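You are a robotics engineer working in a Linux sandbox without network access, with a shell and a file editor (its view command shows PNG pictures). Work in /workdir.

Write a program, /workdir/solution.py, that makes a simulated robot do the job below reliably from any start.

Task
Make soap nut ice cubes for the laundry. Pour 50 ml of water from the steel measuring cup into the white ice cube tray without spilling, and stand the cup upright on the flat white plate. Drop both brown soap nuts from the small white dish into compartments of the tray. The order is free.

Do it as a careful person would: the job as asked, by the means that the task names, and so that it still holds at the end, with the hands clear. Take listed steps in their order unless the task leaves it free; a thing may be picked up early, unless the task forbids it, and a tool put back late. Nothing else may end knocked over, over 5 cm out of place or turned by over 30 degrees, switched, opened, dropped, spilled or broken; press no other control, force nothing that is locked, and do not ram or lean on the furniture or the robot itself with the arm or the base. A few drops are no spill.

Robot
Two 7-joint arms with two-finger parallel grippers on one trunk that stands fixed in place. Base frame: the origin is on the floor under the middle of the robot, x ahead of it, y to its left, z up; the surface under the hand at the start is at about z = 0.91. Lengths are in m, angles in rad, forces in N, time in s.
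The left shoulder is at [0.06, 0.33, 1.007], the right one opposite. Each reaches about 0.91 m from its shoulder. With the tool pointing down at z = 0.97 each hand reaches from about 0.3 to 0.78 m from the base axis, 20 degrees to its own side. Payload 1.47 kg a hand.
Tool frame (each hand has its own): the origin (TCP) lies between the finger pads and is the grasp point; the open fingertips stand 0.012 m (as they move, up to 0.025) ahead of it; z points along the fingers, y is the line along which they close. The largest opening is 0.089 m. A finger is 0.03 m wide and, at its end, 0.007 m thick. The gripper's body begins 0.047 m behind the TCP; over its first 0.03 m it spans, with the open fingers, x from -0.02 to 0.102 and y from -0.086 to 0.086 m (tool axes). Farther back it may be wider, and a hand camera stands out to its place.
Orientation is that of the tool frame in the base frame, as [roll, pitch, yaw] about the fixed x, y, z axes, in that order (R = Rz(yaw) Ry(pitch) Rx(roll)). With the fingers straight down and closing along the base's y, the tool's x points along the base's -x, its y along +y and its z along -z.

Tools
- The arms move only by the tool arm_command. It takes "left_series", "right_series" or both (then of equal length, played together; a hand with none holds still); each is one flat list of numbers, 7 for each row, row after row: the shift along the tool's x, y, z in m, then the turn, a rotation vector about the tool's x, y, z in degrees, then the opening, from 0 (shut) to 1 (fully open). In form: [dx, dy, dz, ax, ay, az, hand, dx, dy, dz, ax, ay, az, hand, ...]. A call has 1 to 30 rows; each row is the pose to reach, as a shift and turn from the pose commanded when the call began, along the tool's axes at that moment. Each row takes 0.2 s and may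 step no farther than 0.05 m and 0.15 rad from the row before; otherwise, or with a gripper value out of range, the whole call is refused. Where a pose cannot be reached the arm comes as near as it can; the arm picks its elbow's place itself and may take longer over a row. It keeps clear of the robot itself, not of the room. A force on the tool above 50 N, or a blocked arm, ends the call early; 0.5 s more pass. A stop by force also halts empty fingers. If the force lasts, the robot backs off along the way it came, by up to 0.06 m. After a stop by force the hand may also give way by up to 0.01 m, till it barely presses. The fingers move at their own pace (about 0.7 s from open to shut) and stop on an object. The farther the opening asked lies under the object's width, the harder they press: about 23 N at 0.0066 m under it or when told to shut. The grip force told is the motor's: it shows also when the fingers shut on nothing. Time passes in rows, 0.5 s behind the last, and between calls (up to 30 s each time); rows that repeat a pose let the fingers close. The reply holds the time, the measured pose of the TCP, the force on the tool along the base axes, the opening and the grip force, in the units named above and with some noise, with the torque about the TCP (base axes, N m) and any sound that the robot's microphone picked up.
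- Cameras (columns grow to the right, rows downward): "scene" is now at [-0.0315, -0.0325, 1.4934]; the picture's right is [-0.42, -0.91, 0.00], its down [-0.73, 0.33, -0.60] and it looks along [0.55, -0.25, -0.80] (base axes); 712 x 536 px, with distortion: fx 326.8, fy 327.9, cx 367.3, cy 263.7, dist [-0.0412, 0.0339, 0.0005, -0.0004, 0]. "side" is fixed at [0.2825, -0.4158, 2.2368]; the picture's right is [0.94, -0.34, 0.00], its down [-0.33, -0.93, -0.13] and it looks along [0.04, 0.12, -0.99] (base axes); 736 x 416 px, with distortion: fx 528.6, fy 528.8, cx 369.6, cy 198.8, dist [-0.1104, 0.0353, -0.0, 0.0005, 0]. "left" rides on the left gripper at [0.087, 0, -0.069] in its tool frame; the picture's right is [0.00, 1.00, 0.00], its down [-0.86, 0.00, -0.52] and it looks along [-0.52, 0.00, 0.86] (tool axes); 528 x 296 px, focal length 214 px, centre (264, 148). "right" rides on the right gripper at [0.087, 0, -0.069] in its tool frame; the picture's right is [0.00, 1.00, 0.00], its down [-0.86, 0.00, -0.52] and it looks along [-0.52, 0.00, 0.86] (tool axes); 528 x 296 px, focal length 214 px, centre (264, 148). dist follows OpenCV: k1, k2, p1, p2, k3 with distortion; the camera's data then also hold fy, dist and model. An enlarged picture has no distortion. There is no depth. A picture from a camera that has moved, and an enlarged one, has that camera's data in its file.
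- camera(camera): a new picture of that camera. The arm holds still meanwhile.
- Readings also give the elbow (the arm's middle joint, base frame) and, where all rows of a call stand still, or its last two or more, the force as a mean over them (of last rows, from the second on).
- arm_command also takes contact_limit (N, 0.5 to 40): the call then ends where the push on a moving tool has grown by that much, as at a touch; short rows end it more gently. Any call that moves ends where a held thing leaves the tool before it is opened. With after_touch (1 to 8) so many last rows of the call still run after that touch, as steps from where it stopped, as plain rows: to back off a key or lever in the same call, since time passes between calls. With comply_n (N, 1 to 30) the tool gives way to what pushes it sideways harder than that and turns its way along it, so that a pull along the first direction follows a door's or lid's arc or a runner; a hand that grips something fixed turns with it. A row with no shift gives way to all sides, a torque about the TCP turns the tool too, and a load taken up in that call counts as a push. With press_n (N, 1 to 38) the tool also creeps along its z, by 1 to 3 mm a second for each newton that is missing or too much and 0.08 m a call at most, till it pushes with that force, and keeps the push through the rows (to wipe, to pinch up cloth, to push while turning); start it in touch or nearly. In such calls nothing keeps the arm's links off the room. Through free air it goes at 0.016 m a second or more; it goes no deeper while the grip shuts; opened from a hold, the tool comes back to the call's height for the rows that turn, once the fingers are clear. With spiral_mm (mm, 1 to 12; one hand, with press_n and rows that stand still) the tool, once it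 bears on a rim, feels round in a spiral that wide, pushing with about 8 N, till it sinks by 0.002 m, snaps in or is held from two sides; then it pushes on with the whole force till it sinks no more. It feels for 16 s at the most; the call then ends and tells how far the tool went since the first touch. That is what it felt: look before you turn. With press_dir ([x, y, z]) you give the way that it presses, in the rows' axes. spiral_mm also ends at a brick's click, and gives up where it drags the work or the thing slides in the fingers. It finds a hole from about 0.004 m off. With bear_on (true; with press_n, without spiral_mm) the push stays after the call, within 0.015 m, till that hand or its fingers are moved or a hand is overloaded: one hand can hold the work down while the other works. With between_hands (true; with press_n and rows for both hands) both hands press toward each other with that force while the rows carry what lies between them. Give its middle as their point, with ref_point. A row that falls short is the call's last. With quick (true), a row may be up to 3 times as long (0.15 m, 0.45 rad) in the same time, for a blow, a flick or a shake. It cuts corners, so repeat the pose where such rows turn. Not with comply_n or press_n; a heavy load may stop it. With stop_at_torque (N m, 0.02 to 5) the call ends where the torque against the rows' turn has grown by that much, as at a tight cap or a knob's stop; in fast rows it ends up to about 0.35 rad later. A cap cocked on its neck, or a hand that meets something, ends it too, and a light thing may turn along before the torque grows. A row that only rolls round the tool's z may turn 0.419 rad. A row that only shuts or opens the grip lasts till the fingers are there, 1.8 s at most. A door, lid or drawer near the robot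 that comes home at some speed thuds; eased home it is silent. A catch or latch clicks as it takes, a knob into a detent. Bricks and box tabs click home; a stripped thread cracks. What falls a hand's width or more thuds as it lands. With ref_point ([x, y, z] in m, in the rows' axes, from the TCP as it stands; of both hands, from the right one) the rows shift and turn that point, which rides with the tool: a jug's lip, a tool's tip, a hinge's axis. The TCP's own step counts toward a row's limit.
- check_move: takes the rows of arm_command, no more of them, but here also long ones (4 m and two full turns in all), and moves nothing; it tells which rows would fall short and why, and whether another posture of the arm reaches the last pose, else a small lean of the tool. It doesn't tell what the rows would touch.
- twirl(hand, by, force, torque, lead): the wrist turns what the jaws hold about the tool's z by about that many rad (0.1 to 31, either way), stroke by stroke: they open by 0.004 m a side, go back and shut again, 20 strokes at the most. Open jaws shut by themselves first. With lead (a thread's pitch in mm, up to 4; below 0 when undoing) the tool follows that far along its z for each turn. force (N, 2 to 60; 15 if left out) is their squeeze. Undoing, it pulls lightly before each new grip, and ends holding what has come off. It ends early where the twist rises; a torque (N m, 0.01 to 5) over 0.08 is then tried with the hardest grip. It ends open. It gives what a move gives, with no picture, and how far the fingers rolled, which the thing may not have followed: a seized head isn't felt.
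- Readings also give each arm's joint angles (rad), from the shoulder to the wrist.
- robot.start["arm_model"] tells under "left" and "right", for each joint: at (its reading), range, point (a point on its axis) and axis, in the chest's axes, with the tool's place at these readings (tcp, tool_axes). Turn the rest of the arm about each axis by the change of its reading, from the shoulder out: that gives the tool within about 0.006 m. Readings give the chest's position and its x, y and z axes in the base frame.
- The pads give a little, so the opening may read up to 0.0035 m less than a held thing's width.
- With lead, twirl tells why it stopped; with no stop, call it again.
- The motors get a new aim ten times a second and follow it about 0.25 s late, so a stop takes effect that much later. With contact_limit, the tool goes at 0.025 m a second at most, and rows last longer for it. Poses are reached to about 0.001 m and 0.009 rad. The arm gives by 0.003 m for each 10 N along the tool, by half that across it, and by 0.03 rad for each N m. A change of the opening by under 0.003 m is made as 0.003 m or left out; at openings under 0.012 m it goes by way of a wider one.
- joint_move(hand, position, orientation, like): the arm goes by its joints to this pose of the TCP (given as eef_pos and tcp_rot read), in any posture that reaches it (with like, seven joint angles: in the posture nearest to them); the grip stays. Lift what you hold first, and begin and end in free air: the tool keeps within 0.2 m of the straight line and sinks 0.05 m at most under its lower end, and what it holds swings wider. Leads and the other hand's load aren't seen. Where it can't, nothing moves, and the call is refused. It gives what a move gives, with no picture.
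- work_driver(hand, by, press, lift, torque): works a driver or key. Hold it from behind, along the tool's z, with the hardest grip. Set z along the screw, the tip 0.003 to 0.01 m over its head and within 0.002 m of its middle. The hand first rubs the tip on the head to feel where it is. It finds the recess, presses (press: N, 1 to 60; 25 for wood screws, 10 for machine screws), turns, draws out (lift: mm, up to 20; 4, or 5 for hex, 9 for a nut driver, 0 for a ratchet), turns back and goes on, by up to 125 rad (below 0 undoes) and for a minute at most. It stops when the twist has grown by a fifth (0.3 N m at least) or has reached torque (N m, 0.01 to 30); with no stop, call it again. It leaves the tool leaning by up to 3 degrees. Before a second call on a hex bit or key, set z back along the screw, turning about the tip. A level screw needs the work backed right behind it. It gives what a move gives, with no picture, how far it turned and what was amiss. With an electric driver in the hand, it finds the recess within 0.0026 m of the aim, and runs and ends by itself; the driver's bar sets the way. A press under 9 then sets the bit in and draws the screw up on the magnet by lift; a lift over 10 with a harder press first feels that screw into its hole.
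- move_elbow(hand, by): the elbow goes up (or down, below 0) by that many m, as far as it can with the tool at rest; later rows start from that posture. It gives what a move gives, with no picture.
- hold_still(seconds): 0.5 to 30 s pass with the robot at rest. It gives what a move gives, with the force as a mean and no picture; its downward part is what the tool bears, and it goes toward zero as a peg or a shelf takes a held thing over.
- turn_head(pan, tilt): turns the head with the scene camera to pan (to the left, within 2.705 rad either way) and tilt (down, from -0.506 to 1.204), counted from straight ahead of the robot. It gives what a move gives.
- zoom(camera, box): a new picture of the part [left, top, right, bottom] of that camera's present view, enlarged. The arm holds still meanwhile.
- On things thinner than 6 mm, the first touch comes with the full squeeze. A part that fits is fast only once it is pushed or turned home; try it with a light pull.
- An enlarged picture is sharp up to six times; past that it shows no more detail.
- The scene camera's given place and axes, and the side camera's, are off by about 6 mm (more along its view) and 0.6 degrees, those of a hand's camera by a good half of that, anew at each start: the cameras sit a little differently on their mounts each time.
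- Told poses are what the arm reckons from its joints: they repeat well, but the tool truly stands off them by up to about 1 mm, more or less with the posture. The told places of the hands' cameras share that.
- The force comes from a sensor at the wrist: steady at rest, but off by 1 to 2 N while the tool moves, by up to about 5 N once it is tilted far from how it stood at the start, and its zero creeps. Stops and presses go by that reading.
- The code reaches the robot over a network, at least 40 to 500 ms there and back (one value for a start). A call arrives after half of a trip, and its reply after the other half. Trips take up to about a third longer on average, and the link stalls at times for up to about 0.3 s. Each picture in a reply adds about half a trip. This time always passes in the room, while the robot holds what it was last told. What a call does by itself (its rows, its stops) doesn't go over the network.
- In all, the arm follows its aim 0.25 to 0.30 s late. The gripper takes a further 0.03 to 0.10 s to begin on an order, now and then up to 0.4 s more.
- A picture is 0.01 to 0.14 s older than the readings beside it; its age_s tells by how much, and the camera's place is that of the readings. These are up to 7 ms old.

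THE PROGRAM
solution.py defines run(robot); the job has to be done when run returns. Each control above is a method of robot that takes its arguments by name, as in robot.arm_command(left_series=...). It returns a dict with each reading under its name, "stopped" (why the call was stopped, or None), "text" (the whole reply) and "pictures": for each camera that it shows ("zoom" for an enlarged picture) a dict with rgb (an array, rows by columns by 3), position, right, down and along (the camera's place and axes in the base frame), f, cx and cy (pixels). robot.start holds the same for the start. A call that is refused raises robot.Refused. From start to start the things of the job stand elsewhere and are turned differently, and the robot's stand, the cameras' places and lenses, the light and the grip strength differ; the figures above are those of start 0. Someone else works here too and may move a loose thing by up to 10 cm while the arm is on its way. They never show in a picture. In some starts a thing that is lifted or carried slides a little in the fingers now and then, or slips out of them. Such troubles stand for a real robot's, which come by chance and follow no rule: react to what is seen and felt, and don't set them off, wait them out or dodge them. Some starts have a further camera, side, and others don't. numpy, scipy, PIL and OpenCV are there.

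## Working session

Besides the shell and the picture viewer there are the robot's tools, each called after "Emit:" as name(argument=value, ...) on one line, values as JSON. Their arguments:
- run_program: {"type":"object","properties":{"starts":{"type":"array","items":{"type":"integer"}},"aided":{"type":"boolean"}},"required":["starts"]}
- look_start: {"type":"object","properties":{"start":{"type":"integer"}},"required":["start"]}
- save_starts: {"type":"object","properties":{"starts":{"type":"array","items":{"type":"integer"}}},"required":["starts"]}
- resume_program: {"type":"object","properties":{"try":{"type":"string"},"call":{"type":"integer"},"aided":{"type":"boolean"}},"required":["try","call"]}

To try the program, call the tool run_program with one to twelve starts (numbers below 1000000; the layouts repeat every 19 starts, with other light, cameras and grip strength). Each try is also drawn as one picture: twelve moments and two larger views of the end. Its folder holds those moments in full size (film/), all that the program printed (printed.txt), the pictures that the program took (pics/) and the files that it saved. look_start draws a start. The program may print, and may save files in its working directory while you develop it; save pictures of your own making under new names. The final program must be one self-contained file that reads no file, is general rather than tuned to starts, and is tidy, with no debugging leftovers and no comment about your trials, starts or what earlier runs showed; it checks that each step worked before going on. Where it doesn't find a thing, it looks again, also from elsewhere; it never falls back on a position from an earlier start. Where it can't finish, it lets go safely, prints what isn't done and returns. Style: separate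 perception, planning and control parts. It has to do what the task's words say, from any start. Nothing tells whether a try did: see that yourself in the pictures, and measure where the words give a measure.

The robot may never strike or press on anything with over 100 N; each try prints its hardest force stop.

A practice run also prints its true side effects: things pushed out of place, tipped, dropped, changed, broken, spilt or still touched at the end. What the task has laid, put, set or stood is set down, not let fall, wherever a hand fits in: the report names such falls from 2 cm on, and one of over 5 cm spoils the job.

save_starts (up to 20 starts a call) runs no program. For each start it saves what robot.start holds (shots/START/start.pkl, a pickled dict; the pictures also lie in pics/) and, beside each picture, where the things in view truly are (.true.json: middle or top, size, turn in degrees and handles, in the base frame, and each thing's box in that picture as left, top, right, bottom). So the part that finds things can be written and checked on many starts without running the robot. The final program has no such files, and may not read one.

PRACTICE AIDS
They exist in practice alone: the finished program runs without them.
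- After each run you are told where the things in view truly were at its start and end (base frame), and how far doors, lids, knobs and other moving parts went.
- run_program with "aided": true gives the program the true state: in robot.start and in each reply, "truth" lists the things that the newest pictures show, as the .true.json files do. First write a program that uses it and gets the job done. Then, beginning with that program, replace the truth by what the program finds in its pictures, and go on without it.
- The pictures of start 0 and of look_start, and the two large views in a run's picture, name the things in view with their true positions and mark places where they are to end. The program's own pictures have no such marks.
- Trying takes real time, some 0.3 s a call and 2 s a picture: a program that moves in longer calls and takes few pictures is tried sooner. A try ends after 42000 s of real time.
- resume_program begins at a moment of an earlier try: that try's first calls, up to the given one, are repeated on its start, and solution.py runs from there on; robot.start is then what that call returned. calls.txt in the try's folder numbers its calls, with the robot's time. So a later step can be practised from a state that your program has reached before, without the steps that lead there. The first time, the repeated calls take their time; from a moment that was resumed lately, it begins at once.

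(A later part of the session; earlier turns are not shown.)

View /workdir/v/ends_040.png

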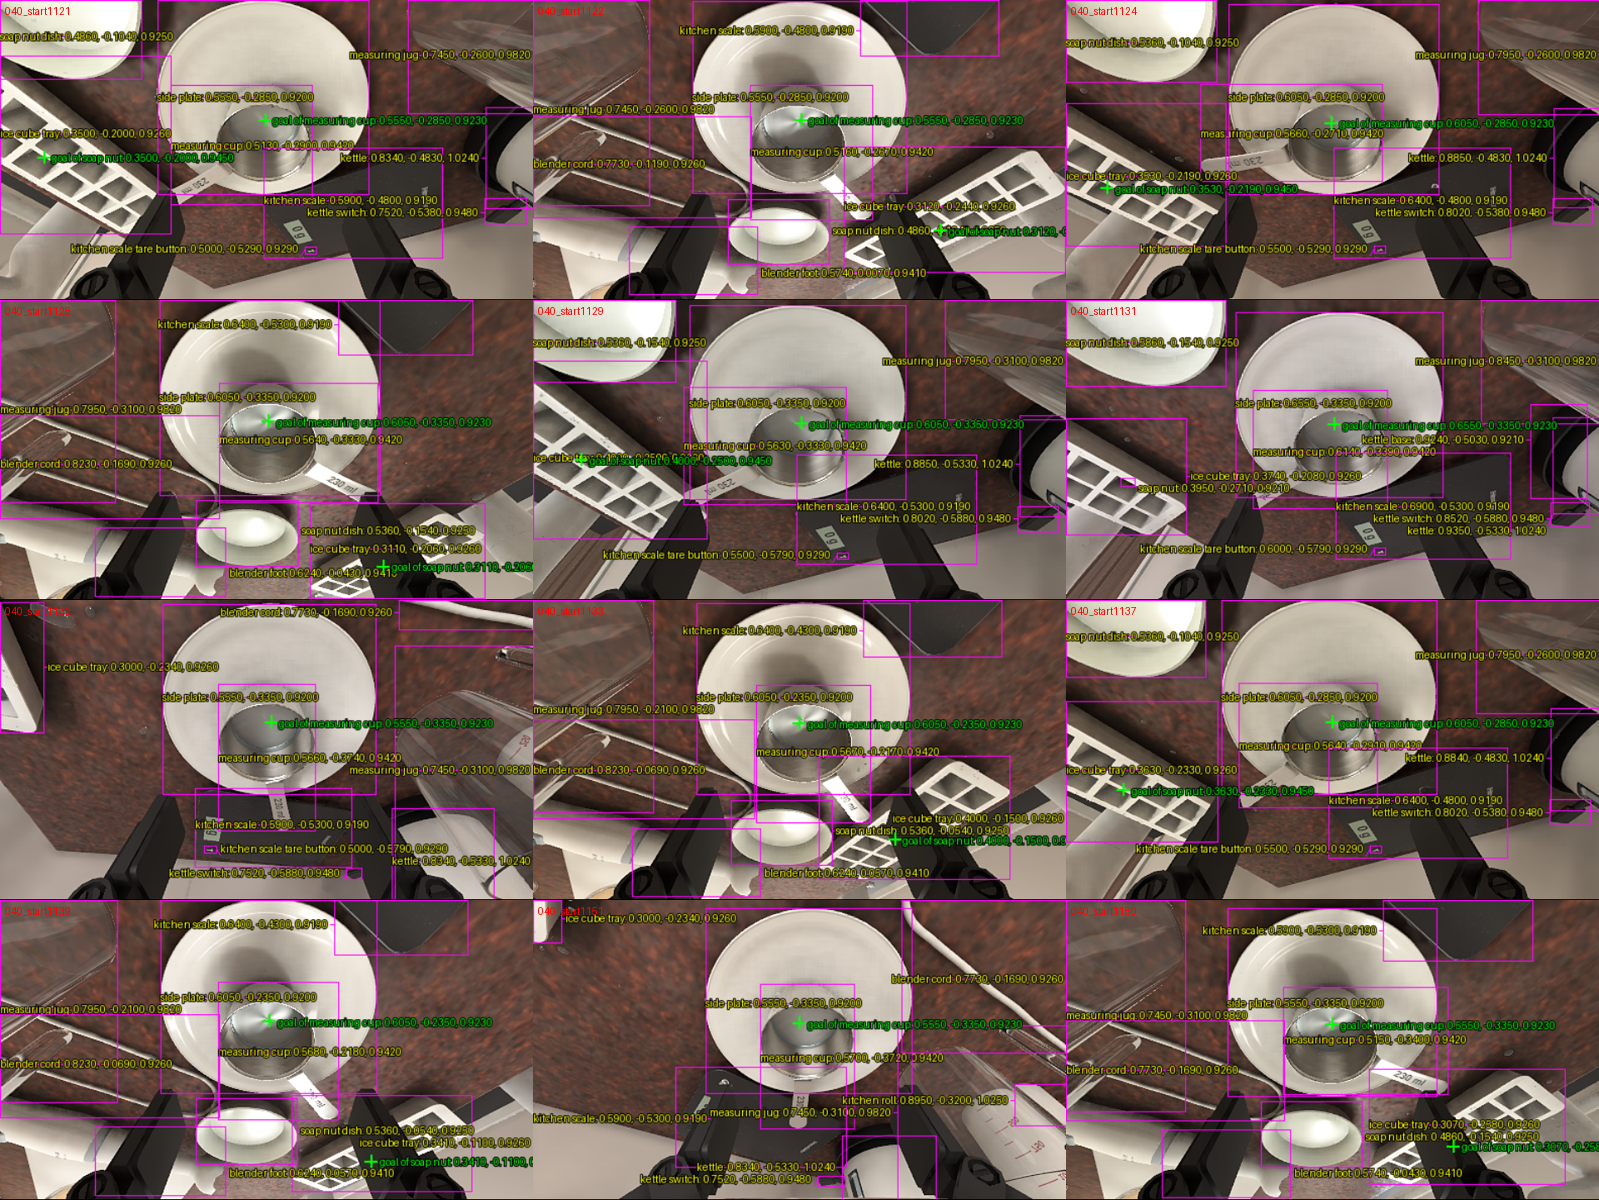

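```bash
cd /workdir && sed -n 600,1140p solution.py
```

```text
    """Poses along the straight way from start (left out) to goal."""
    shift, rotation = goal.p - start.p, rotation_vector(goal.R @ start.R.T)
    count = int(max(np.linalg.norm(shift) / step, np.linalg.norm(rotation) / swing)) + 1
    return [Pose(start.p + shift * part, turn(rotation * part) @ start.R)
            for part in np.arange(1, count + 1) / count]


def lines(*poses, **pace):
    return [pose for start, goal in zip(poses, poses[1:]) for pose in line(start, goal, **pace)]


def fingertip_reach(opening):
    """How far the fingertips stand ahead of the TCP."""
    return 0.025 - 0.013 * (opening / FULL_OPENING) ** 3


def mirrored(points):
    points = np.array(points, float)
    return np.vstack([points, points * [1, -1, 1]])


def fingertip_points(opening):
    return mirrored([(x, opening / 2 + y, fingertip_reach(opening))
                     for x in (-0.015, 0.0, 0.015) for y in (0.0, 0.007)])


def finger_bodies(opening):
    """Each finger with its links, as the corners of a convex body (tool axes)."""
    half, tip = opening / 2, fingertip_reach(opening)
    profile = (-0.002, tip + 0.002), (0.011, tip + 0.002), (-0.004, -0.07), (0.028, -0.025), (0.06, -0.07)
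    finger = np.array([(x, half + y, z) for x in (-0.018, 0.018) for y, z in profile])
    return [finger, finger * [1, -1, 1]]


def hand_points(opening):
    """Outermost points of the fingers, the gripper's body and its camera (tool axes)."""
    half = opening / 2
    links = [(x, half + y, z) for x in (-0.017, 0.017)
             for y, z in ((0.018, -0.02), (0.042, -0.047), (0.042, -0.077))]
    body = [(x, y, z) for x, y in ((-0.038, 0.05), (0.038, 0.05), (-0.06, 0.025))
            for z in (-0.09, -0.14)]
    camera = [(0.105, 0.024, -0.056), (0.118, 0.024, -0.078), (0.081, 0.024, -0.1)]
    return np.vstack([fingertip_points(opening), mirrored(links + body + camera)])


def box_distance(points, pose, half):
    beyond = np.abs(pose.inverse().apply(points)) - half
    return np.linalg.norm(np.maximum(beyond, 0), axis=1) + np.minimum(beyond.max(1), 0)


def round_distance(points, top, radius):
    """Distance to an upright cylinder that stands on the counter, given by its top's middle."""
    beyond = np.column_stack([level_distance(points, top) - radius, points[:, 2] - top[2]])
    return np.linalg.norm(np.maximum(beyond, 0), axis=1) + np.minimum(beyond.max(1), 0)


def behind(plate):
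    """The x up to which the counter is known to be free of tall things."""
    return plate.p[0] + PLATE_RADIUS + 0.015


@dataclass
class Scene:
    """What is known of the room. Each thing's pose is that of the middle of its top."""
    wall: float              # y of the wall on the right
    front: float             # x of the counter's front edge
    back: float              # from this x on, things that the job doesn't use may stand tall
    tray: Pose = None
    dish: Pose = None
    plate: Pose = None
    cup: Pose = None         # its x along the handle; None while it is in the hand

    @property
    def emptied(self):
        return Scene(self.wall, self.front, self.back)

    @property
    def standing_area(self):
        """The corners of the area in which a thing's middle can be."""
        return (self.front + 0.012, self.wall + 0.02), WORK_AREA[1]

    def clearance(self, points):
        """Distance of each point from the nearest thing."""
        x, y, z = points.T
        distances = [y - self.wall, z - COUNTER_Z, self.back - x]
        if self.tray is not None:
            distances.append(box_distance(points, self.tray.shifted(-UP), [*TRAY_SIZE / 2, 1.0]))
        for thing, radius in ((self.dish, DISH_RADIUS), (self.plate, PLATE_RADIUS),
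                              (self.cup, CUP_RADIUS)):
            if thing is not None:
                distances.append(round_distance(points, thing.p, radius))
        if self.plate is not None:   # flat things stand in a row with the plate
            distances.append(np.maximum(self.plate.p[0] - 0.085 - x, z - PLATE_TOP))
        if self.cup is not None:
            handle = self.cup * upright([HANDLE_REACH / 2, 0, -0.002])
            distances.append(box_distance(points, handle, [HANDLE_REACH / 2, HANDLE_WIDTH / 2, 0.003]))
        return np.min(distances, axis=0)

    def is_bare(self, point):
        """Whether the cup can stand on the counter under this point."""
        bottom = at_height(point, COUNTER_Z + 0.01) + ring(CUP_RADIUS, 24)[0]
        return self.clearance(bottom).min() > 0.008 and point[0] > self.front + CUP_RADIUS + 0.015

    def may_hold_fallen_nut(self, points):
        """Which points are on the free counter near the way from the dish to the tray."""
        dish, tray = self.dish.p, self.tray.p
        detour = level_distance(points, dish) + level_distance(points, tray) - level_distance(dish, tray)
        return (detour < 0.25) & (points[:, 0] > self.front) & (self.clearance(points) > -0.002)


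class Arm:
    """Kinematics and bulk of an arm, from the model that the robot gives."""

    def __init__(self, model, chest):
        self.zero, self.limits = np.array(model["at"]), np.array(model["range"])
        self.points = chest.apply(model["point"])
        self.axes = unit(np.array(model["axis"]) @ chest.R.T)
        self.tool = chest * Pose(np.array(model["tcp"]), nearest_rotation(np.transpose(model["tool_axes"])))
        self.shoulder = self.points[0]

    def forward(self, joints):
        """The tool's pose, and a point and the axis of each joint."""
        turns = turn(self.axes * (joints - self.zero)[:, None])
        R, shift, points, axes = np.eye(3), np.zeros(3), np.empty((7, 3)), np.empty((7, 3))
        for k in range(7):
            points[k], axes[k] = R @ self.points[k] + shift, R @ self.axes[k]
            R = R @ turns[k]
            shift = points[k] - R @ self.points[k]
        return Pose(shift, R) * self.tool, points, axes

    def solve(self, joints, goal, free=1.0):
        """The joint angles that reach goal with the least motion, as the robot picks them."""
        for _ in range(40):
            tool, points, axes = self.forward(joints)
            error = np.r_[goal.p - tool.p, rotation_vector(goal.R @ tool.R.T)]
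            if np.abs(error).max() < 5e-4:
                return joints
            jacobian = np.vstack([np.cross(axes, tool.p - points).T, axes.T]) * free
            step = jacobian.T @ np.linalg.solve(jacobian @ jacobian.T + 1e-5 * np.eye(6), error)
            joints = joints + step * min(1.0, 0.5 / np.abs(step).max())
        return None

    def postures(self, goal):
        """Joint angles for goal with the elbow up, upright first and then leaning to the sides."""
        swing = bearing(goal.p - self.shoulder)
        for twist in (0.0, 0.5, -0.5):
            seed = np.array([swing - twist, -0.3, twist, 1.8, 0.0, 1.6, 0.0])
            seed[6] = bearing(self.forward(seed)[0].R.T @ goal.R[:, 0])
            joints = self.solve(seed, goal, free=np.arange(7) != 2)
            if joints is not None:
                yield np.r_[joints[:6], wrap(joints[6])]

    def bulk(self, joints):
        """The tool's pose, and the middles and radii of balls that enclose the arm."""
        tool, points, axes = self.forward(joints)
        elbow, wrist, wrist_side = points[3], points[4], points[4] - 0.055 * axes[5]
        forearm = wrist + axes[4] * ((elbow - wrist) @ axes[4])
        balls = [((self.shoulder + elbow) / 2, 0.08), (elbow, 0.11), (elbow - 0.075 * axes[3], 0.065),
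                 (forearm, 0.075), (forearm + 0.05 * axes[4] - 0.07 * axes[3], 0.067),
                 ((2 * forearm + wrist) / 3, 0.065), ((forearm + 2 * wrist) / 3, 0.065),
                 (wrist, 0.07), (wrist_side, 0.052), (wrist_side - 0.075 * axes[4], 0.04),
                 (tool.apply([0, 0, -0.25]), 0.06), (tool.apply([0, 0, -0.18]), 0.05)]
        return tool, *map(np.array, zip(*balls))

    def room(self, joints, scene, load):
        """The least clearance of the arm and of the points load, which ride with the tool."""
        tool, middles, radii = self.bulk(joints)
        distances = scene.clearance(np.vstack([middles, tool.apply(load)]))
        distances[:len(radii)] -= radii
        return distances.min()

    def follow(self, joints, path, scene, load, margin=PLAN_MARGIN):
        """The joint angles at the end of path, or None if the arm can't follow it freely.

        A path may begin too close to a thing or to a joint's limit, as long as it gets no closer."""
        if joints is None:
            return None
        slack = JOINT_MARGIN * margin / PLAN_MARGIN
        low = np.minimum(self.limits[:, 0] + slack, joints - 0.005)
        high = np.maximum(self.limits[:, 1] - slack, joints + 0.005)
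        margin = min(margin, self.room(joints, scene, load) - 0.001)
        for pose in path:
            before, joints = joints, self.solve(joints, pose)
            if (joints is None or np.abs(joints - before).max() > 0.4
                    or (joints < low).any() or (joints > high).any()
                    or self.room(joints, scene, load) < margin):
                return None
        return joints

    def swings_freely(self, start, goal, scene, load):
        """Whether a joint move between these postures keeps well clear of everything."""
        inside = (goal > self.limits[:, 0] + JOINT_MARGIN) & (goal < self.limits[:, 1] - JOINT_MARGIN)
        rooms = [self.room(joints, scene, load) for joints in np.linspace(start, goal, 16)]
        return inside.all() and min(rooms) > min(0.015, rooms[0] - 0.002) and rooms[-1] > 0.015


@dataclass(frozen=True)
class Route:
    """A way for the empty hand: rows, then perhaps a joint move to posture and more rows."""
    opening: float
    rows: list
    end: np.ndarray
    staging: Pose = None
    posture: np.ndarray = None
    last_rows: list = ()


def staged(scene, pose):
    """The nearest pose that is well away from the counter, the wall and the things at the back."""
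    low, high = [-np.inf, scene.wall + 0.25, STAGING_Z], [scene.back - 0.2, np.inf, np.inf]
    return Pose(np.clip(pose.p, low, high), pose.R)


def routes(arm, scene, joints, goal, opening):
    """Ways for the empty hand to goal, the plainest first."""
    def raised(pose, z):
        return Pose(at_height(pose.p, z), pose.R)

    load, here = hand_points(opening), arm.forward(joints)[0]
    top = max(here.p[2], goal.p[2])
    for via in ([], [raised(here, top + 0.04), raised(goal, top + 0.04)]):
        rows = lines(here, *via, goal)
        end = arm.follow(joints, rows, scene, load)
        if end is not None and abs(end[2]) < 0.7:
            yield Route(opening, rows, end)
            break
    # A spin may keep the last joint off its limit; short steps suit an upper arm that stands upright.
    for step, spin in product((0.04, 0.01), (0.0, -0.5 * np.sign(joints[6]))):
        rows = line(here, Pose(staged(scene, here).p, here.R @ turn([0.0, 0.0, spin])), step)
        start = arm.follow(joints, rows, scene, load, MOVE_MARGIN)
        if start is not None:
            break
    else:
        return
    staging = staged(scene, goal)
    last_rows = line(staging, goal)
    for posture in arm.postures(staging):
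        end = arm.follow(posture, last_rows, scene, load)
        if end is not None and arm.swings_freely(start, posture, scene, load):
            yield Route(opening, rows, end, staging, posture, last_rows)


def slow_routes(arm, scene, joints, goal, opening):
    """Ways to goal in short steps, for an arm that is twisted too far for a joint move."""
    here = arm.forward(joints)[0]
    for via in ([], [staged(scene, here), staged(scene, goal)]):
        rows = lines(here, *via, goal, step=0.012, swing=0.06)
        end = arm.follow(joints, rows, scene, hand_points(opening))
        if end is not None:
            yield Route(opening, rows, end)


def viewpoint(target, distance, yaw, lean):
    """The tool's pose that puts target into the middle of the picture."""
    R = tool_rotation(yaw, lean)
    return Pose(target - R @ (CAMERA_AT + distance * CAMERA_ALONG), R)


def viewpoints_above(target, distance):
    return [viewpoint(target, distance, yaw, np.radians(31)) for yaw in (0.0, 0.6, -0.6, 1.3, -1.3)]


def viewpoints_into_cup(rim, yaw_now, used):
    """Slanted views of the cup's far wall, from other sides than those already used if possible."""
    def cost(yaw):
        likeness = sum(max(1 - abs(wrap(yaw - other)) / 0.65, 0) for other in used)
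        return abs(wrap(yaw - yaw_now)) + 4.0 * likeness

    return [viewpoint(rim, 0.18, yaw, np.radians(lean))
            for yaw in sorted(np.radians(np.arange(-180, 180, 20)), key=cost) for lean in (-6, -15)]


def nut_grasps(scene, nut, others):
    """Upright poses with the open fingers beside a nut, down at its underside; most room first.

    Where the nut lies close to something, the fingers come down that much aside of it."""
    bowls = [(scene.dish, DISH_RADIUS, 0.06), (scene.plate, PLATE_RADIUS, 0.075)]
    level = at_height(nut, nut[2] - NUT_RADIUS + fingertip_reach(0.0) + 0.001)
    grasps = []
    for yaw, aside in product(np.radians(np.arange(-90, 91, 15)), np.linspace(-0.048, 0.048, 25)):
        grasp = Pose(level + aside * heading(yaw), tool_rotation(yaw))
        tips = grasp.apply(fingertip_points(NUT_OPENING))
        rooms = [level_distance(tips, other).min() - NUT_RADIUS for other in others] + [0.003]
        for bowl, radius, floor_radius in bowls:
            distance = level_distance(tips, bowl.p)
            inside = level_distance(nut, bowl.p) < radius
            rooms.append(floor_radius - distance.max() if inside else distance.min() - radius)
        if nut[2] < TRAY_TOP:
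            rooms.append(box_distance(tips, scene.tray, [*TRAY_SIZE / 2, 1.0]).min())
        grasps.append((5 * min(rooms) - 0.001 * abs(yaw) - 0.3 * abs(aside), grasp))
    return [grasp for _, grasp in sorted(grasps, key=lambda pair: -pair[0])[:40]]


def cell_for_nut(tray, used, near):
    """The number of an unused cell near this point, away from the tray's end and from its middle.

    The middle is where the water goes."""
    cost = level_distance(tray.apply(CELLS), near) + 10 * np.abs(np.abs(CELLS[:, 0]) - 2 * CELL_PITCH[0])
    return min((cell for cell in range(len(CELLS)) if cell not in used), key=lambda cell: cost[cell])


def over_cell(tray, cell, bottom, yaw_now):
    """The tool's pose with the fingertips at height bottom over a cell, closing along its short side."""
    yaw = min((tray.yaw + np.pi / 2, tray.yaw - np.pi / 2),
              key=lambda yaw: abs(wrap(yaw)) + 0.1 * abs(wrap(yaw - yaw_now)))
    return Pose(at_height(tray.apply(CELLS[cell]), bottom + fingertip_reach(0.0)), tool_rotation(yaw))


def cup_points(handle, bottom=CUP_HEIGHT):
    """Outermost points of a cup whose handle points this way, in a frame at the middle of its rim."""
    tip = upright(np.zeros(3), handle).apply(mirrored([(HANDLE_REACH, HANDLE_WIDTH / 2, 0.0)]))
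    wall = [ring(CUP_RADIUS - 0.0017, 24)[0] - depth * UP for depth in np.linspace(0.004, bottom, 13)]
    return np.vstack([ring(CUP_RADIUS, 24)[0], *wall, tip])


@dataclass(frozen=True)
class Hold:
    """How the cup sits in the hand. The cup's frame has its x toward the lip that pours."""
    cup: Pose        # in the tool's frame
    handle: float    # direction of the handle in the cup's frame

    def tool(self, cups):
        return [cup * self.cup.inverse() for cup in cups]

    @cached_property
    def load(self):
        return np.vstack([hand_points(2 * CUP_RADIUS), self.cup.apply(cup_points(self.handle))])


def glide(start, point, spin=0.0):
    """Upright poses from start to point, turning by spin, with a gentle start and stop."""
    steps = max(np.linalg.norm(point - start.p) / 0.026, abs(spin) / 0.09)
    count = int(steps) + (3 if steps > 0.15 else 1)
    times = np.arange(1, count + 1) / count
    return [upright(start.p + (point - start.p) * part, start.yaw + spin * part)
            for part in times ** 2 * (3 - 2 * times)]


def water_kept(tilt):
    """The ml that stay in the cup at this tilt."""
    x = np.linspace(-CUP_INNER_RADIUS, CUP_INNER_RADIUS, 401)
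    depth = np.maximum(CUP_DEPTH - (CUP_INNER_RADIUS - x) * np.tan(tilt), 0)
    return 1e6 * (2 * np.sqrt(np.maximum(CUP_INNER_RADIUS ** 2 - x ** 2, 0)) * depth).sum() * (x[1] - x[0])


def tilt_keeping(water):
    tilts = np.radians(np.arange(88.0, 0.0, -0.5))
    return float(np.interp(water, [water_kept(tilt) for tilt in tilts], tilts))


@dataclass(frozen=True)
class Pour:
    """The tilt at which the water reaches the lip, and that at which enough of it has run out."""
    onset: float
    end: float

    def strokes(self, scene, cup, hold):
        """The cup's poses: slowly to short of the onset, briskly to the end, and back to upright.

        A brisk stream splashes less than a trickle."""
        def ramp(start, stop, pace):
            return list(np.linspace(start, stop, int(abs(stop - start) / pace) + 2)[1:])

        ready = max(self.onset - 0.24, 0.05)
        tilts = (ramp(0.0, ready, 0.065) + [ready] * 2, ramp(ready, self.end, 0.135) + [self.end],
                 ramp(self.end, 0.0, 0.135)[:-1])
        to_ready, over, back = ([tipped(scene, cup, hold, tilt) for tilt in stroke] for stroke in tilts)
        return to_ready, over, back + [cup]


def tipped(scene, cup, hold, tilt):
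    """The upright cup tipped about its lip, and lowered as far as what is under it allows."""
    R = cup.R @ turn([0.0, tilt, 0.0])
    pose = Pose(cup.apply([CUP_RADIUS, 0, 0]) - R[:, 0] * CUP_RADIUS, R)
    points, fall = hold.tool([pose])[0].apply(hold.load), 0.0
    for _ in range(10):
        fall += max(scene.clearance(points - fall * UP).min() - POUR_CLEARANCE, 0.0)
    return pose.shifted(-fall * UP)


def pouring_place(tray, yaw):
    """The upright cup with its lip over the nearer row of cells, pointing at the tray's middle."""
    setback = LIP_SETBACK / max(abs(np.sin(yaw - tray.yaw)), 0.7)
    return upright(at_height(tray.p - heading(yaw) * (CUP_RADIUS + setback), CARRY_Z + CUP_HEIGHT), yaw)


def carries_to_tray(scene, cup, most_slant):
    """Ways for the lifted cup to the tray: low as far as the counter is free, then up and over.

    Those that meet a long side squarely come first, for there the lip can get lowest."""
    options = []
    for side in np.radians(np.arange(0, 360, 15)):
        yaw, slant = scene.tray.yaw + side, np.arcsin(abs(np.cos(side)))
        for spin in wrap(yaw - cup.yaw) + np.array([-2, 0, 2]) * np.pi:
            if abs(spin) < 4.0 and slant < most_slant:
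                options.append((np.searchsorted(SLANTS, slant), abs(spin) + 5.0 * slant, yaw, spin))
    for *_, yaw, spin in sorted(options):
        goal, gate = pouring_place(scene.tray, yaw), cup.p
        for point in np.linspace(cup.p, at_height(goal.p, cup.p[2]), 40):
            if scene.clearance(point + ring(CUP_RADIUS + 0.012, 24)[0] - CUP_HEIGHT * UP).min() < PLAN_MARGIN:
                break
            gate = point
        low = glide(cup, gate, spin)
        up = glide(low[-1], at_height(gate, goal.p[2]))
        yield low, up + glide(up[-1], goal.p)


def plan_to_plate(arm, scene, joints, cup, hold, margin=PLAN_MARGIN):
    """The cup's poses to above the plate's middle, from where it can be set down, or None."""
    up = glide(cup, at_height(cup.p, CARRY_Z + CUP_HEIGHT))
    above = at_height(scene.plate.p, CARRY_Z + CUP_HEIGHT)
    for spin in sorted(np.arange(-7, 8) * 0.4, key=abs):
        cups = up + glide(up[-1], above, spin)
        down = glide(cups[-1], at_height(above, PLATE_TOP + 0.01 + CUP_HEIGHT))
        if arm.follow(joints, hold.tool(cups + down), scene, hold.load, margin) is not None:
            return cups
    return None


def plan_to_tray(arm, scene, joints, cup, hold, pour, margin=PLAN_MARGIN, most_slant=SLANTS[-1]):
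    """The two legs of a way to the tray at whose end the arm can pour and go on to the plate."""
    for low, high in carries_to_tray(scene, cup, most_slant):
        there = arm.follow(joints, hold.tool(low + high), scene, hold.load, margin)
        if there is None:
            continue
        poured = arm.follow(there, hold.tool(sum(pour.strokes(scene, high[-1], hold), [])),
                            scene.emptied, hold.load, margin)
        if poured is not None and plan_to_plate(arm, scene, poured, high[-1], hold, margin):
            return low, high
    return None


def cup_grasp(rim, yaw):
    """The tool's pose across the cup's rim, leaning back from the lip at yaw."""
    return Pose(rim - CUP_GRASP_DEPTH * UP, tool_rotation(yaw, CUP_LEAN))


def cup_hovers(arm, scene, joints, pour):
    """Routes to above the cup from which it can be taken, poured (if pour) and stood on the plate.

    The handle lies under the gripper, between the fingers. Gives each route with the lip's yaw."""
    lifted_scene, hand = replace(scene, cup=None), hand_points(FULL_OPENING)
    for slant, offset in product(SLANTS if pour else SLANTS[-1:], (0.0, FACET, -FACET)):
        cup = upright(scene.cup.p, scene.cup.yaw + np.pi + offset)
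        grasp = cup_grasp(cup.p, cup.yaw)
        hold, hover = Hold(grasp.inverse() * cup, np.pi - offset), grasp.shifted(0.07 * UP)
        if replace(lifted_scene, plate=None).clearance(grasp.apply(hand)).min() < PLAN_MARGIN / 2:
            continue
        lifted = cup.shifted(LOW_LIFT * UP)
        for route in routes(arm, scene, joints, hover, FULL_OPENING):
            rows = lines(hover, grasp, grasp.shifted(LOW_LIFT * UP))
            held = arm.follow(route.end, rows, scene.emptied, hand)
            if held is None:
                continue
            if (plan_to_tray(arm, lifted_scene, held, lifted, hold, pour, most_slant=slant) if pour
                    else plan_to_plate(arm, lifted_scene, held, lifted, hold)):
                yield route, cup.yaw


def sliding_grasps(cup):
    """Grasps by which to slide the cup: across the handle, else across the rim from the other side.

    Gives the tool's pose, its opening before the grasp and the width that it then holds."""
    for lean, along, flip in product((0.0, 0.45), (0.09, 0.07, 0.105), (0.0, np.pi)):
        R = tool_rotation(cup.yaw + flip, lean)
        point = cup.apply([along, 0.0, 0.0]) - R[:, 2] * (fingertip_reach(HANDLE_WIDTH) - 0.011)
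        yield Pose(point, R), HANDLE_OPENING, HANDLE_WIDTH
    for offset in np.radians([0, 25, -25, 50, -50]):
        yield (Pose(cup.p - 0.01 * UP, tool_rotation(cup.yaw + offset, np.radians(48))),
               FULL_OPENING, 2 * CUP_RADIUS - 0.002)


def cup_slides(arm, scene, joints):
    """Ways to slide the cup off the wall and with its handle toward free room.

    Gives the route to above the grasp, the grasp as sliding_grasps gives it, and the cup's poses."""
    cup, others = scene.cup, replace(scene, cup=None, plate=None)
    wanted = max(scene.wall + 0.11 - cup.p[1], 0.0)

    def cost(move):
        shift, spin = move
        return (3 * max(abs(wrap(cup.yaw + spin - 0.75 * np.pi)) - np.pi / 4, 0) + abs(spin) / 2
                + 30 * abs(shift - wanted))

    def off_plate(shift):
        return not shift or level_distance(cup.p + [0, shift, 0], scene.plate.p) > PLATE_RADIUS + CUP_RADIUS

    moves = [(shift, spin) for shift in filter(off_plate, (wanted, wanted / 2, wanted + 0.04))
             for spin in np.radians(np.arange(-135, 136, 15)) if shift > 0.015 or abs(spin) > 0.5]
    approaches = []
    for grasp in sliding_grasps(cup):
        tool, opening, _ = grasp
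        hover = tool.shifted(0.06 * UP)
        for route in routes(arm, scene, joints, hover, opening):
            held = arm.follow(route.end, line(hover, tool), others, hand_points(opening))
            approaches.append((route, grasp, held))
    for shift, spin in sorted(moves, key=cost):
        cups = glide(cup, cup.p + [0, shift, 0], spin)
        for route, grasp, held in approaches:
            hold = Hold(grasp[0].inverse() * cup, 0.0)
            load = np.vstack([hand_points(grasp[1]), hold.cup.apply(cup_points(0.0, CUP_HEIGHT - 0.015))])
            if arm.follow(held, hold.tool(cups), others, load) is not None:
                yield route, grasp, cups


# ------------------------------------------------------------------------------------------
# Control
# ------------------------------------------------------------------------------------------

HELD_BACK = 1.14          # a brisk pour leaves this many times the water that its tilt would keep
WATER_SLACK = 7.0         # a smaller lack isn't made up for
SURVEY = [((0.46, -0.25, 1.24), 0, 28), ((0.40, -0.33, 1.15), -75, 45),   # TCP, yaw, lean (degrees)
          ((0.42, -0.22, 1.09), -20, 5), ((0.38, -0.28, 1.13), 70, 15)]
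SURVEY_SHIFTS = [(0.0, 0.0, 0.0), (-0.05, 0.07, 0.02), (0.03, -0.03, 0.05)]


class Slipped(Failure):
    """The held thing has left the fingers."""


class Hand:
    """One arm's commands and its latest readings."""

    def __init__(self, robot, side):
        self.robot, self.side = robot, side
        self.read(robot.start)
        self.opening = min(self.width, FULL_OPENING)

    def read(self, reply):
        self.pose = Pose(np.array(reply[f"{self.side}_eef_pos"]),
                         Rotation.from_euler("xyz", reply[f"{self.side}_tcp_rot"]).as_matrix())
        self.joints = np.array(reply[f"{self.side}_joint angles"])
        self.width = reply[f"{self.side}_width"]
        return reply["stopped"] if "stopped" in reply else None

    def send(self, poses, **options):
        """Run rows through these poses; returns why they were stopped, or None."""
        while poses:
            poses = lines(self.pose, *poses, step=0.048, swing=0.145)
            rows, back = [], self.pose.inverse()
            for pose in poses[:30]:
```

```bash
cd /workdir && sed -n 1141,1500p solution.py
```

```text
                step = back * pose
                rows += [*step.p, *np.degrees(rotation_vector(step.R)), self.opening / FULL_OPENING]
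            stopped = self.read(self.robot.arm_command(
                **{f"{self.side}_series": [float(number) for number in rows]}, **options))
            if stopped and "left the tool" in stopped:
                raise Slipped(stopped)
            if stopped:
                return stopped
            poses = poses[30:]
        return None

    def move(self, poses):
        """Go through these poses and come to rest at the last."""
        stopped = self.send([*poses, poses[-1]])
        if stopped:
            raise Failure(stopped)
        if np.linalg.norm(self.pose.p - poses[-1].p) > 0.006 or self.pose.angle_to(poses[-1]) > 0.05:
            raise Failure("the arm fell short of its aim")

    def go(self, pose, step=0.04):
        self.move(line(self.pose, pose, step))

    def rise(self, height):
        self.go(self.pose.shifted(height * UP), step=0.015)

    def feel(self, pose):
        """Go slowly toward pose; returns how far short of it a touch stopped the hand."""
        self.send(line(self.pose, pose, step=0.005), contact_limit=3.0)
        return float(np.linalg.norm(self.pose.p - pose.p))

    def grip(self, opening):
        self.opening = opening
        self.send([self.pose] * 2)

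    def wait(self, seconds):
        self.read(self.robot.hold_still(seconds=seconds))

    def travel(self, route):
        self.opening = route.opening
        self.move(route.rows)
        if route.staging is not None:
            stopped = self.read(self.robot.joint_move(
                hand=self.side, position=route.staging.p.tolist(), like=route.posture.tolist(),
                orientation=Rotation.from_matrix(route.staging.R).as_euler("xyz").tolist()))
            if stopped:
                raise Failure(stopped)
            self.move(route.last_rows)


class Job:
    """The steps of the job. The right hand does them all; the left one makes room."""

    def __init__(self, robot):
        self.robot = robot
        start = robot.start
        chest_axes = nearest_rotation(np.transpose(start["chest axes"]))
        self.chest = Pose(np.array(start["chest position"]), chest_axes)
        self.hand, self.arm = Hand(robot, "right"), Arm(start["arm_model"]["right"], self.chest)
        self.start_pose = self.hand.pose
        # Until they have been seen, the wall and the things at the back are taken to be close.
        self.scene = Scene(wall=self.arm.shoulder[1] - 0.22, front=0.0, back=0.66)
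        self.mount = upright(np.zeros(3))
        self.first_views = []
        self.hold = None            # set while the cup is in the hand
        self.refuge = None          # the last free place at which the cup in the hand could stand
        self.used_cells = set()     # cells over which a nut has been let go
        self.filled = Counter()     # nuts seen in each cell
        self.nuts_left = []         # nuts seen elsewhere
        self.water = 0.0            # ml in the cup
        self.fill = None            # ml in the cup before the pouring began

    # Looking and getting about

    def look(self):
        reply = self.robot.camera(camera="right")
        blockers = [self.hand.pose.apply(body) for body in finger_bodies(self.hand.width)]
        if self.hold:
            blockers.append(self.held_cup.apply(cup_points(0.0)[:-2] * [1.1, 1.1, 1.0]))
        return View(reply["pictures"]["right"], self.mount, blockers)

    def zoom_on_cup(self, cup):
        """An enlarged picture of the part of the view in which a cup at this pose would be."""
        lens = View(self.robot.start["pictures"]["right"], self.mount)
        lens.camera = self.hand.pose * self.start_pose.inverse() * lens.camera
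        pixels = lens.project(cup.apply(ring(CUP_RADIUS + 0.008, 24)[0]))
        size = np.array(lens.free.shape[::-1])
        box = [*np.clip(pixels.min(0), 0, size - 40), *np.clip(pixels.max(0), 40, size)]
        reply = self.robot.zoom(camera="right", box=[int(edge) for edge in box])
        return View(reply["pictures"]["zoom"], self.mount)

    def take_first(self, options):
        """Travel the route of the first option (route, ...) that the robot accepts; returns the option."""
        for option in options:
            try:
                self.hand.travel(option[0])
                return option
            except self.robot.Refused:
                if len(option[0].rows) > 1:   # the hand has moved, so the other routes are stale
                    raise Failure("a joint move was refused") from None
        return None

    def reach(self, goals, opening=FULL_OPENING):
        """Bring the empty hand to the first of goals that it can get to."""
        options = ((route, goal) for ways, goal in product((routes, slow_routes), goals)
                   for route in ways(self.arm, self.scene, self.hand.joints, goal, opening))
        taken = self.take_first(options)
        if taken is None:
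            raise Failure("the hand can't get to where it is needed")
        return taken[1]

    def park_left_arm(self):
        left = Hand(self.robot, "left")
        shoulder = Arm(self.robot.start["arm_model"]["left"], self.chest).shoulder
        swing = 0.35 - bearing(left.pose.p - shoulder)
        aside = at_height(shoulder + 0.3 * heading(0.35), COUNTER_Z + 0.31)
        left.go(Pose(aside, turn(UP * swing) @ left.pose.R))

    def survey_views(self, shift=(0.0, 0.0, 0.0)):
        views = []
        for place, yaw, lean in SURVEY:
            self.reach([Pose(np.add(place, shift), tool_rotation(np.radians(yaw), np.radians(lean)))])
            views.append(self.look())
        return views

    def survey(self):
        """Learn the camera's mount and where the wall and the things are."""
        self.park_left_arm()
        views = []
        for shift in SURVEY_SHIFTS:
            latest = self.survey_views(shift)
            views += latest
            self.first_views = self.first_views or latest
            self.mount, agreeing = calibrate(views)
            wall, front = find_wall(latest), find_front(latest)
            tray, dish, plate = (find_white(outline, latest) for outline in (TRAY, DISH, PLATE))
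            if agreeing < 40 or any(found is None for found in (wall, front, tray, dish, plate)):
                continue
            scene = Scene(wall, front, behind(plate), tray, dish, plate)
            rim = find_cup(latest, scene.standing_area)
            if rim is not None:
                self.scene = replace(scene, cup=upright(rim, find_handle(latest, rim)[0]))
                return
        raise Failure("the things of the job weren't all found")

    def update(self, outline, view):
        """Take over the place that a view shows for the tray, dish or plate; tells whether it does."""
        pose = find_white(outline, [view], getattr(self.scene, outline.name))
        if pose is not None:
            setattr(self.scene, outline.name, pose)
            self.scene.back = max(self.scene.back, behind(self.scene.plate))
        return pose is not None

    def look_down_on(self, outline, spot=(0.0, 0.0, 0.0)):
        """A view from above this spot of the tray, dish or plate, wherever that may have been moved."""
        for shift in SURVEY_SHIFTS:
            for _ in range(2):
                last = getattr(self.scene, outline.name)
                self.reach(viewpoints_above(last.apply(spot) + [-0.015, 0, 0], 0.25))
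                view = self.look()
                if not self.update(outline, view):
                    break
                if level_distance(last.p, getattr(self.scene, outline.name).p) < 0.015:
                    return view
            setattr(self.scene, outline.name, find_white(outline, self.survey_views(shift)) or last)
        raise Failure(f"the {outline.name} can't be found")

    # The nuts

    @property
    def nuts_in_tray(self):
        return sum(self.filled.values())

    def count_nuts(self, spot):
        """Note the nuts in the cells round this spot of the tray; returns those that lie on top of it."""
        cells, loose = nuts_at_tray(self.look_down_on(TRAY, spot), self.scene.tray)
        self.filled |= Counter(cells)
        return loose

    def nuts_in_dish(self, view):
        return nuts_in_round(view, self.scene.dish, DISH_RADIUS, DISH_FLOOR)

    def search_tray(self):
        """Count the nuts along the tray till none is missing; returns those that lie on top of it."""
        loose = []
        for along in (-0.085, 0.0, 0.085):
            if not loose and self.nuts_in_tray < NUT_COUNT:
                loose = self.count_nuts([along, 0.0, 0.0])
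        return loose

    def stray_nuts(self):
        """If a nut is missing, look for it on the tray, on the plate and on the counter."""
        loose = self.search_tray()
        if loose or self.nuts_in_tray >= NUT_COUNT:
            return loose
        on_plate = nuts_in_round(self.look_down_on(PLATE), self.scene.plate, PLATE_RADIUS, PLATE_FLOOR)
        if on_plate and level_distance(self.scene.cup.p, self.scene.plate.p) > PLATE_RADIUS:
            return on_plate
        spot = new_spot(self.first_views, self.survey_views(), self.scene.may_hold_fallen_nut)
        return [] if spot is None else [spot]

    def pick_nut(self, nuts):
        """Take the nut nearest to the tray; tells whether it is in the fingers."""
        hand = self.hand
        nut, *others = sorted(nuts, key=lambda nut: level_distance(nut, self.scene.tray.p))
        hovers = [grasp.shifted(0.06 * UP) for grasp in nut_grasps(self.scene, nut, others)]
        grasp = self.reach(hovers, NUT_OPENING).shifted(-0.06 * UP)
        if level_distance(nut, self.scene.dish.p) < DISH_RADIUS:
            view = self.look()
            seen = self.nuts_in_dish(view) if self.update(DISH, view) else []
            near = [other for other in seen if level_distance(other, nut) < 0.006]
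            if not near:
                return False
            grasp, nut = grasp.shifted(at_height(near[0] - nut, 0.0)), near[0]
        hand.go(grasp.shifted(0.03 * UP))
        short = hand.feel(grasp)
        if short > 0.001:
            hand.rise(0.0015)
        if short < 0.008:
            aside = (nut - grasp.p) @ grasp.R[:, 0]
            if abs(aside) > 0.006:
                hand.go(hand.pose.shifted((aside - 0.005 * np.sign(aside)) * grasp.R[:, 0]), step=0.003)
            hand.grip(0.0)
        held = short < 0.008 and NUT_RADIUS < hand.width < 3 * NUT_RADIUS
        if not held:
            hand.grip(NUT_OPENING)
            hand.rise(0.05)
        return held

    def drop_nut(self):
        """Carry the nut in the fingers to an empty cell and let it go just above it; returns the cell."""
        hand, scene = self.hand, self.scene
        hand.rise(max(CARRY_Z + fingertip_reach(0.0) - hand.pose.p[2], 0.005))
        cell = cell_for_nut(scene.tray, self.used_cells | set(self.filled), hand.pose.p)
        for _ in range(5):
            goal = over_cell(scene.tray, cell, CARRY_Z, hand.pose.yaw)
            self.carry_nut(goal)
            if not self.update(TRAY, self.look()):
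                self.carry_nut(goal.shifted(0.1 * UP))
                self.update(TRAY, self.look())
            elif level_distance(scene.tray.apply(CELLS[cell]), goal.p) < 0.01:
                break
        else:
            raise Failure("the tray can't be found")
        if hand.width < NUT_RADIUS:
            raise Slipped("the nut has left the fingers")
        goal = over_cell(scene.tray, cell, TRAY_TOP + 0.003, hand.pose.yaw)
        hand.go(Pose(at_height(goal.p, hand.pose.p[2]), goal.R))
        hand.feel(goal)
        hand.grip(hand.width + 0.014)
        self.used_cells.add(cell)
        hand.rise(0.04)
        return cell

    def carry_nut(self, goal):
        here, load = self.hand.pose, hand_points(2 * NUT_RADIUS)
        for lift in (0.0, 0.05):   # over the cup if that is in the way
            via = [here.shifted(lift * UP), goal.shifted(lift * UP)] if lift else []
            rows = lines(here, *via, goal, step=0.025)
            if self.arm.follow(self.hand.joints, rows, self.scene, load, MOVE_MARGIN) is not None:
                return self.hand.move(rows)
        raise Failure("there is no free way to the tray")

    def move_nuts(self):
        """Take nuts from wherever they lie to the tray, till the dish is empty and all are seen in cells."""
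        loose, misses = [], 0
        for _ in range(5 * NUT_COUNT):
            self.nuts_left = loose or self.nuts_in_dish(self.look_down_on(DISH)) or self.stray_nuts()
            if not self.nuts_left and self.nuts_in_tray >= NUT_COUNT:
                return
            loose, misses = [], misses + (not self.nuts_left)
            if misses == 2:
                break
            try:
                if self.nuts_left and self.pick_nut(self.nuts_left):
                    loose = self.count_nuts(CELLS[self.drop_nut()])
            except Slipped:
                self.hand.rise(0.04)
                loose = self.search_tray()
        raise Failure(f"{self.nuts_in_tray} seen in the tray, {len(self.nuts_left)} elsewhere")

    # The cup

    @property
    def poured(self):
        return 0.0 if self.fill is None else self.fill - self.water

    @property
    def held_cup(self):
        """The pose of the cup in the hand, while the hand holds it upright."""
        cup = self.hand.pose * self.hold.cup
        return upright(cup.p, cup.yaw)

    def close_view_of_cup(self, view):
        """An enlarged picture of the standing cup and its rim, where it was or else nearby."""
        last = self.scene.cup.p
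        close = self.zoom_on_cup(self.scene.cup)
        rim = measure_rim(close, last)
        rough = find_cup([view], around(last, 0.12)) if rim is None else None
        if rough is not None:
            close = self.zoom_on_cup(upright(rough))
            rim = measure_rim(close, rough)
        return close, rim

    def inspect_cup(self):
        """Find the standing cup, its handle and the water in it, from two sides or more."""
        views, rims, levels, used, misses = [], [], [], [], 0
        for _ in range(12):
            last = self.scene.cup
            used.append(self.reach(viewpoints_into_cup(last.p, self.hand.pose.yaw, used)).yaw)
            view = self.look()
            close, rim = self.close_view_of_cup(view)
            if rim is None:
                misses += 1
                if misses % 2 == 0:
                    wide_views = self.survey_views(SURVEY_SHIFTS[misses // 2 % 3])
                    rough = find_cup(wide_views, self.scene.standing_area)
                    self.scene.cup = last if rough is None else upright(rough, last.yaw)
                continue
            if level_distance(rim, last.p) > 0.006:
                views, rims, levels = [], [], []
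            views.append(view)
            rims.append(rim)
            yaw, lead = find_handle(views, rim)
            self.scene.cup = upright(np.mean(rims, axis=0), yaw)
            level = water_in(close, rim) if level_distance(rim, last.p) < 0.03 else None
            like = [other for other in levels if level is not None and abs(other - level) < 3.0]
            if like and lead > (0.08 if abs(wrap(yaw - last.yaw)) < 0.1 else 0.2):
                self.water = float(np.mean(like + [level]))
                return
            levels += [] if level is None else [level]
        raise Failure("the cup can't be found standing upright, or its water can't be seen")

    def nothing_moved(self):
        """From close to the cup: whether it, and the tray and plate if in view, are where they were."""
        view, last = self.look(), self.scene.cup
        for outline in (TRAY, PLATE):
            before = getattr(self.scene, outline.name)
            self.update(outline, view)
            if level_distance(before.p, getattr(self.scene, outline.name).p) > 0.015:
                return False
        if view.sees(last.apply(CUP.points)[None]).mean() < 0.5:
            return True   # out of sight from here, but the hand feels its way
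        return search(CUP, [view], around(last.p, 0.005), last.p[2] - CUP.top)[1] > 0.35

    def slide_cup(self):
        """Slide the cup over the counter to where the hand has room to take it."""
        hand = self.hand
        taken = self.take_first(cup_slides(self.arm, self.scene, hand.joints))
        if taken is None:
            raise Failure("there is no room to take the cup")
        _, (grasp, opening, width), cups = taken
        if not self.nothing_moved():
            return
        if hand.feel(grasp) < 0.004:
            hand.grip(width - 0.005)
            if abs(hand.width - width) < 0.004:
                hand.move(Hold(hand.pose.inverse() * self.scene.cup, 0.0).tool(cups))
                self.scene.cup = cups[-1]
            hand.grip(opening)
        hand.rise(0.06)
```

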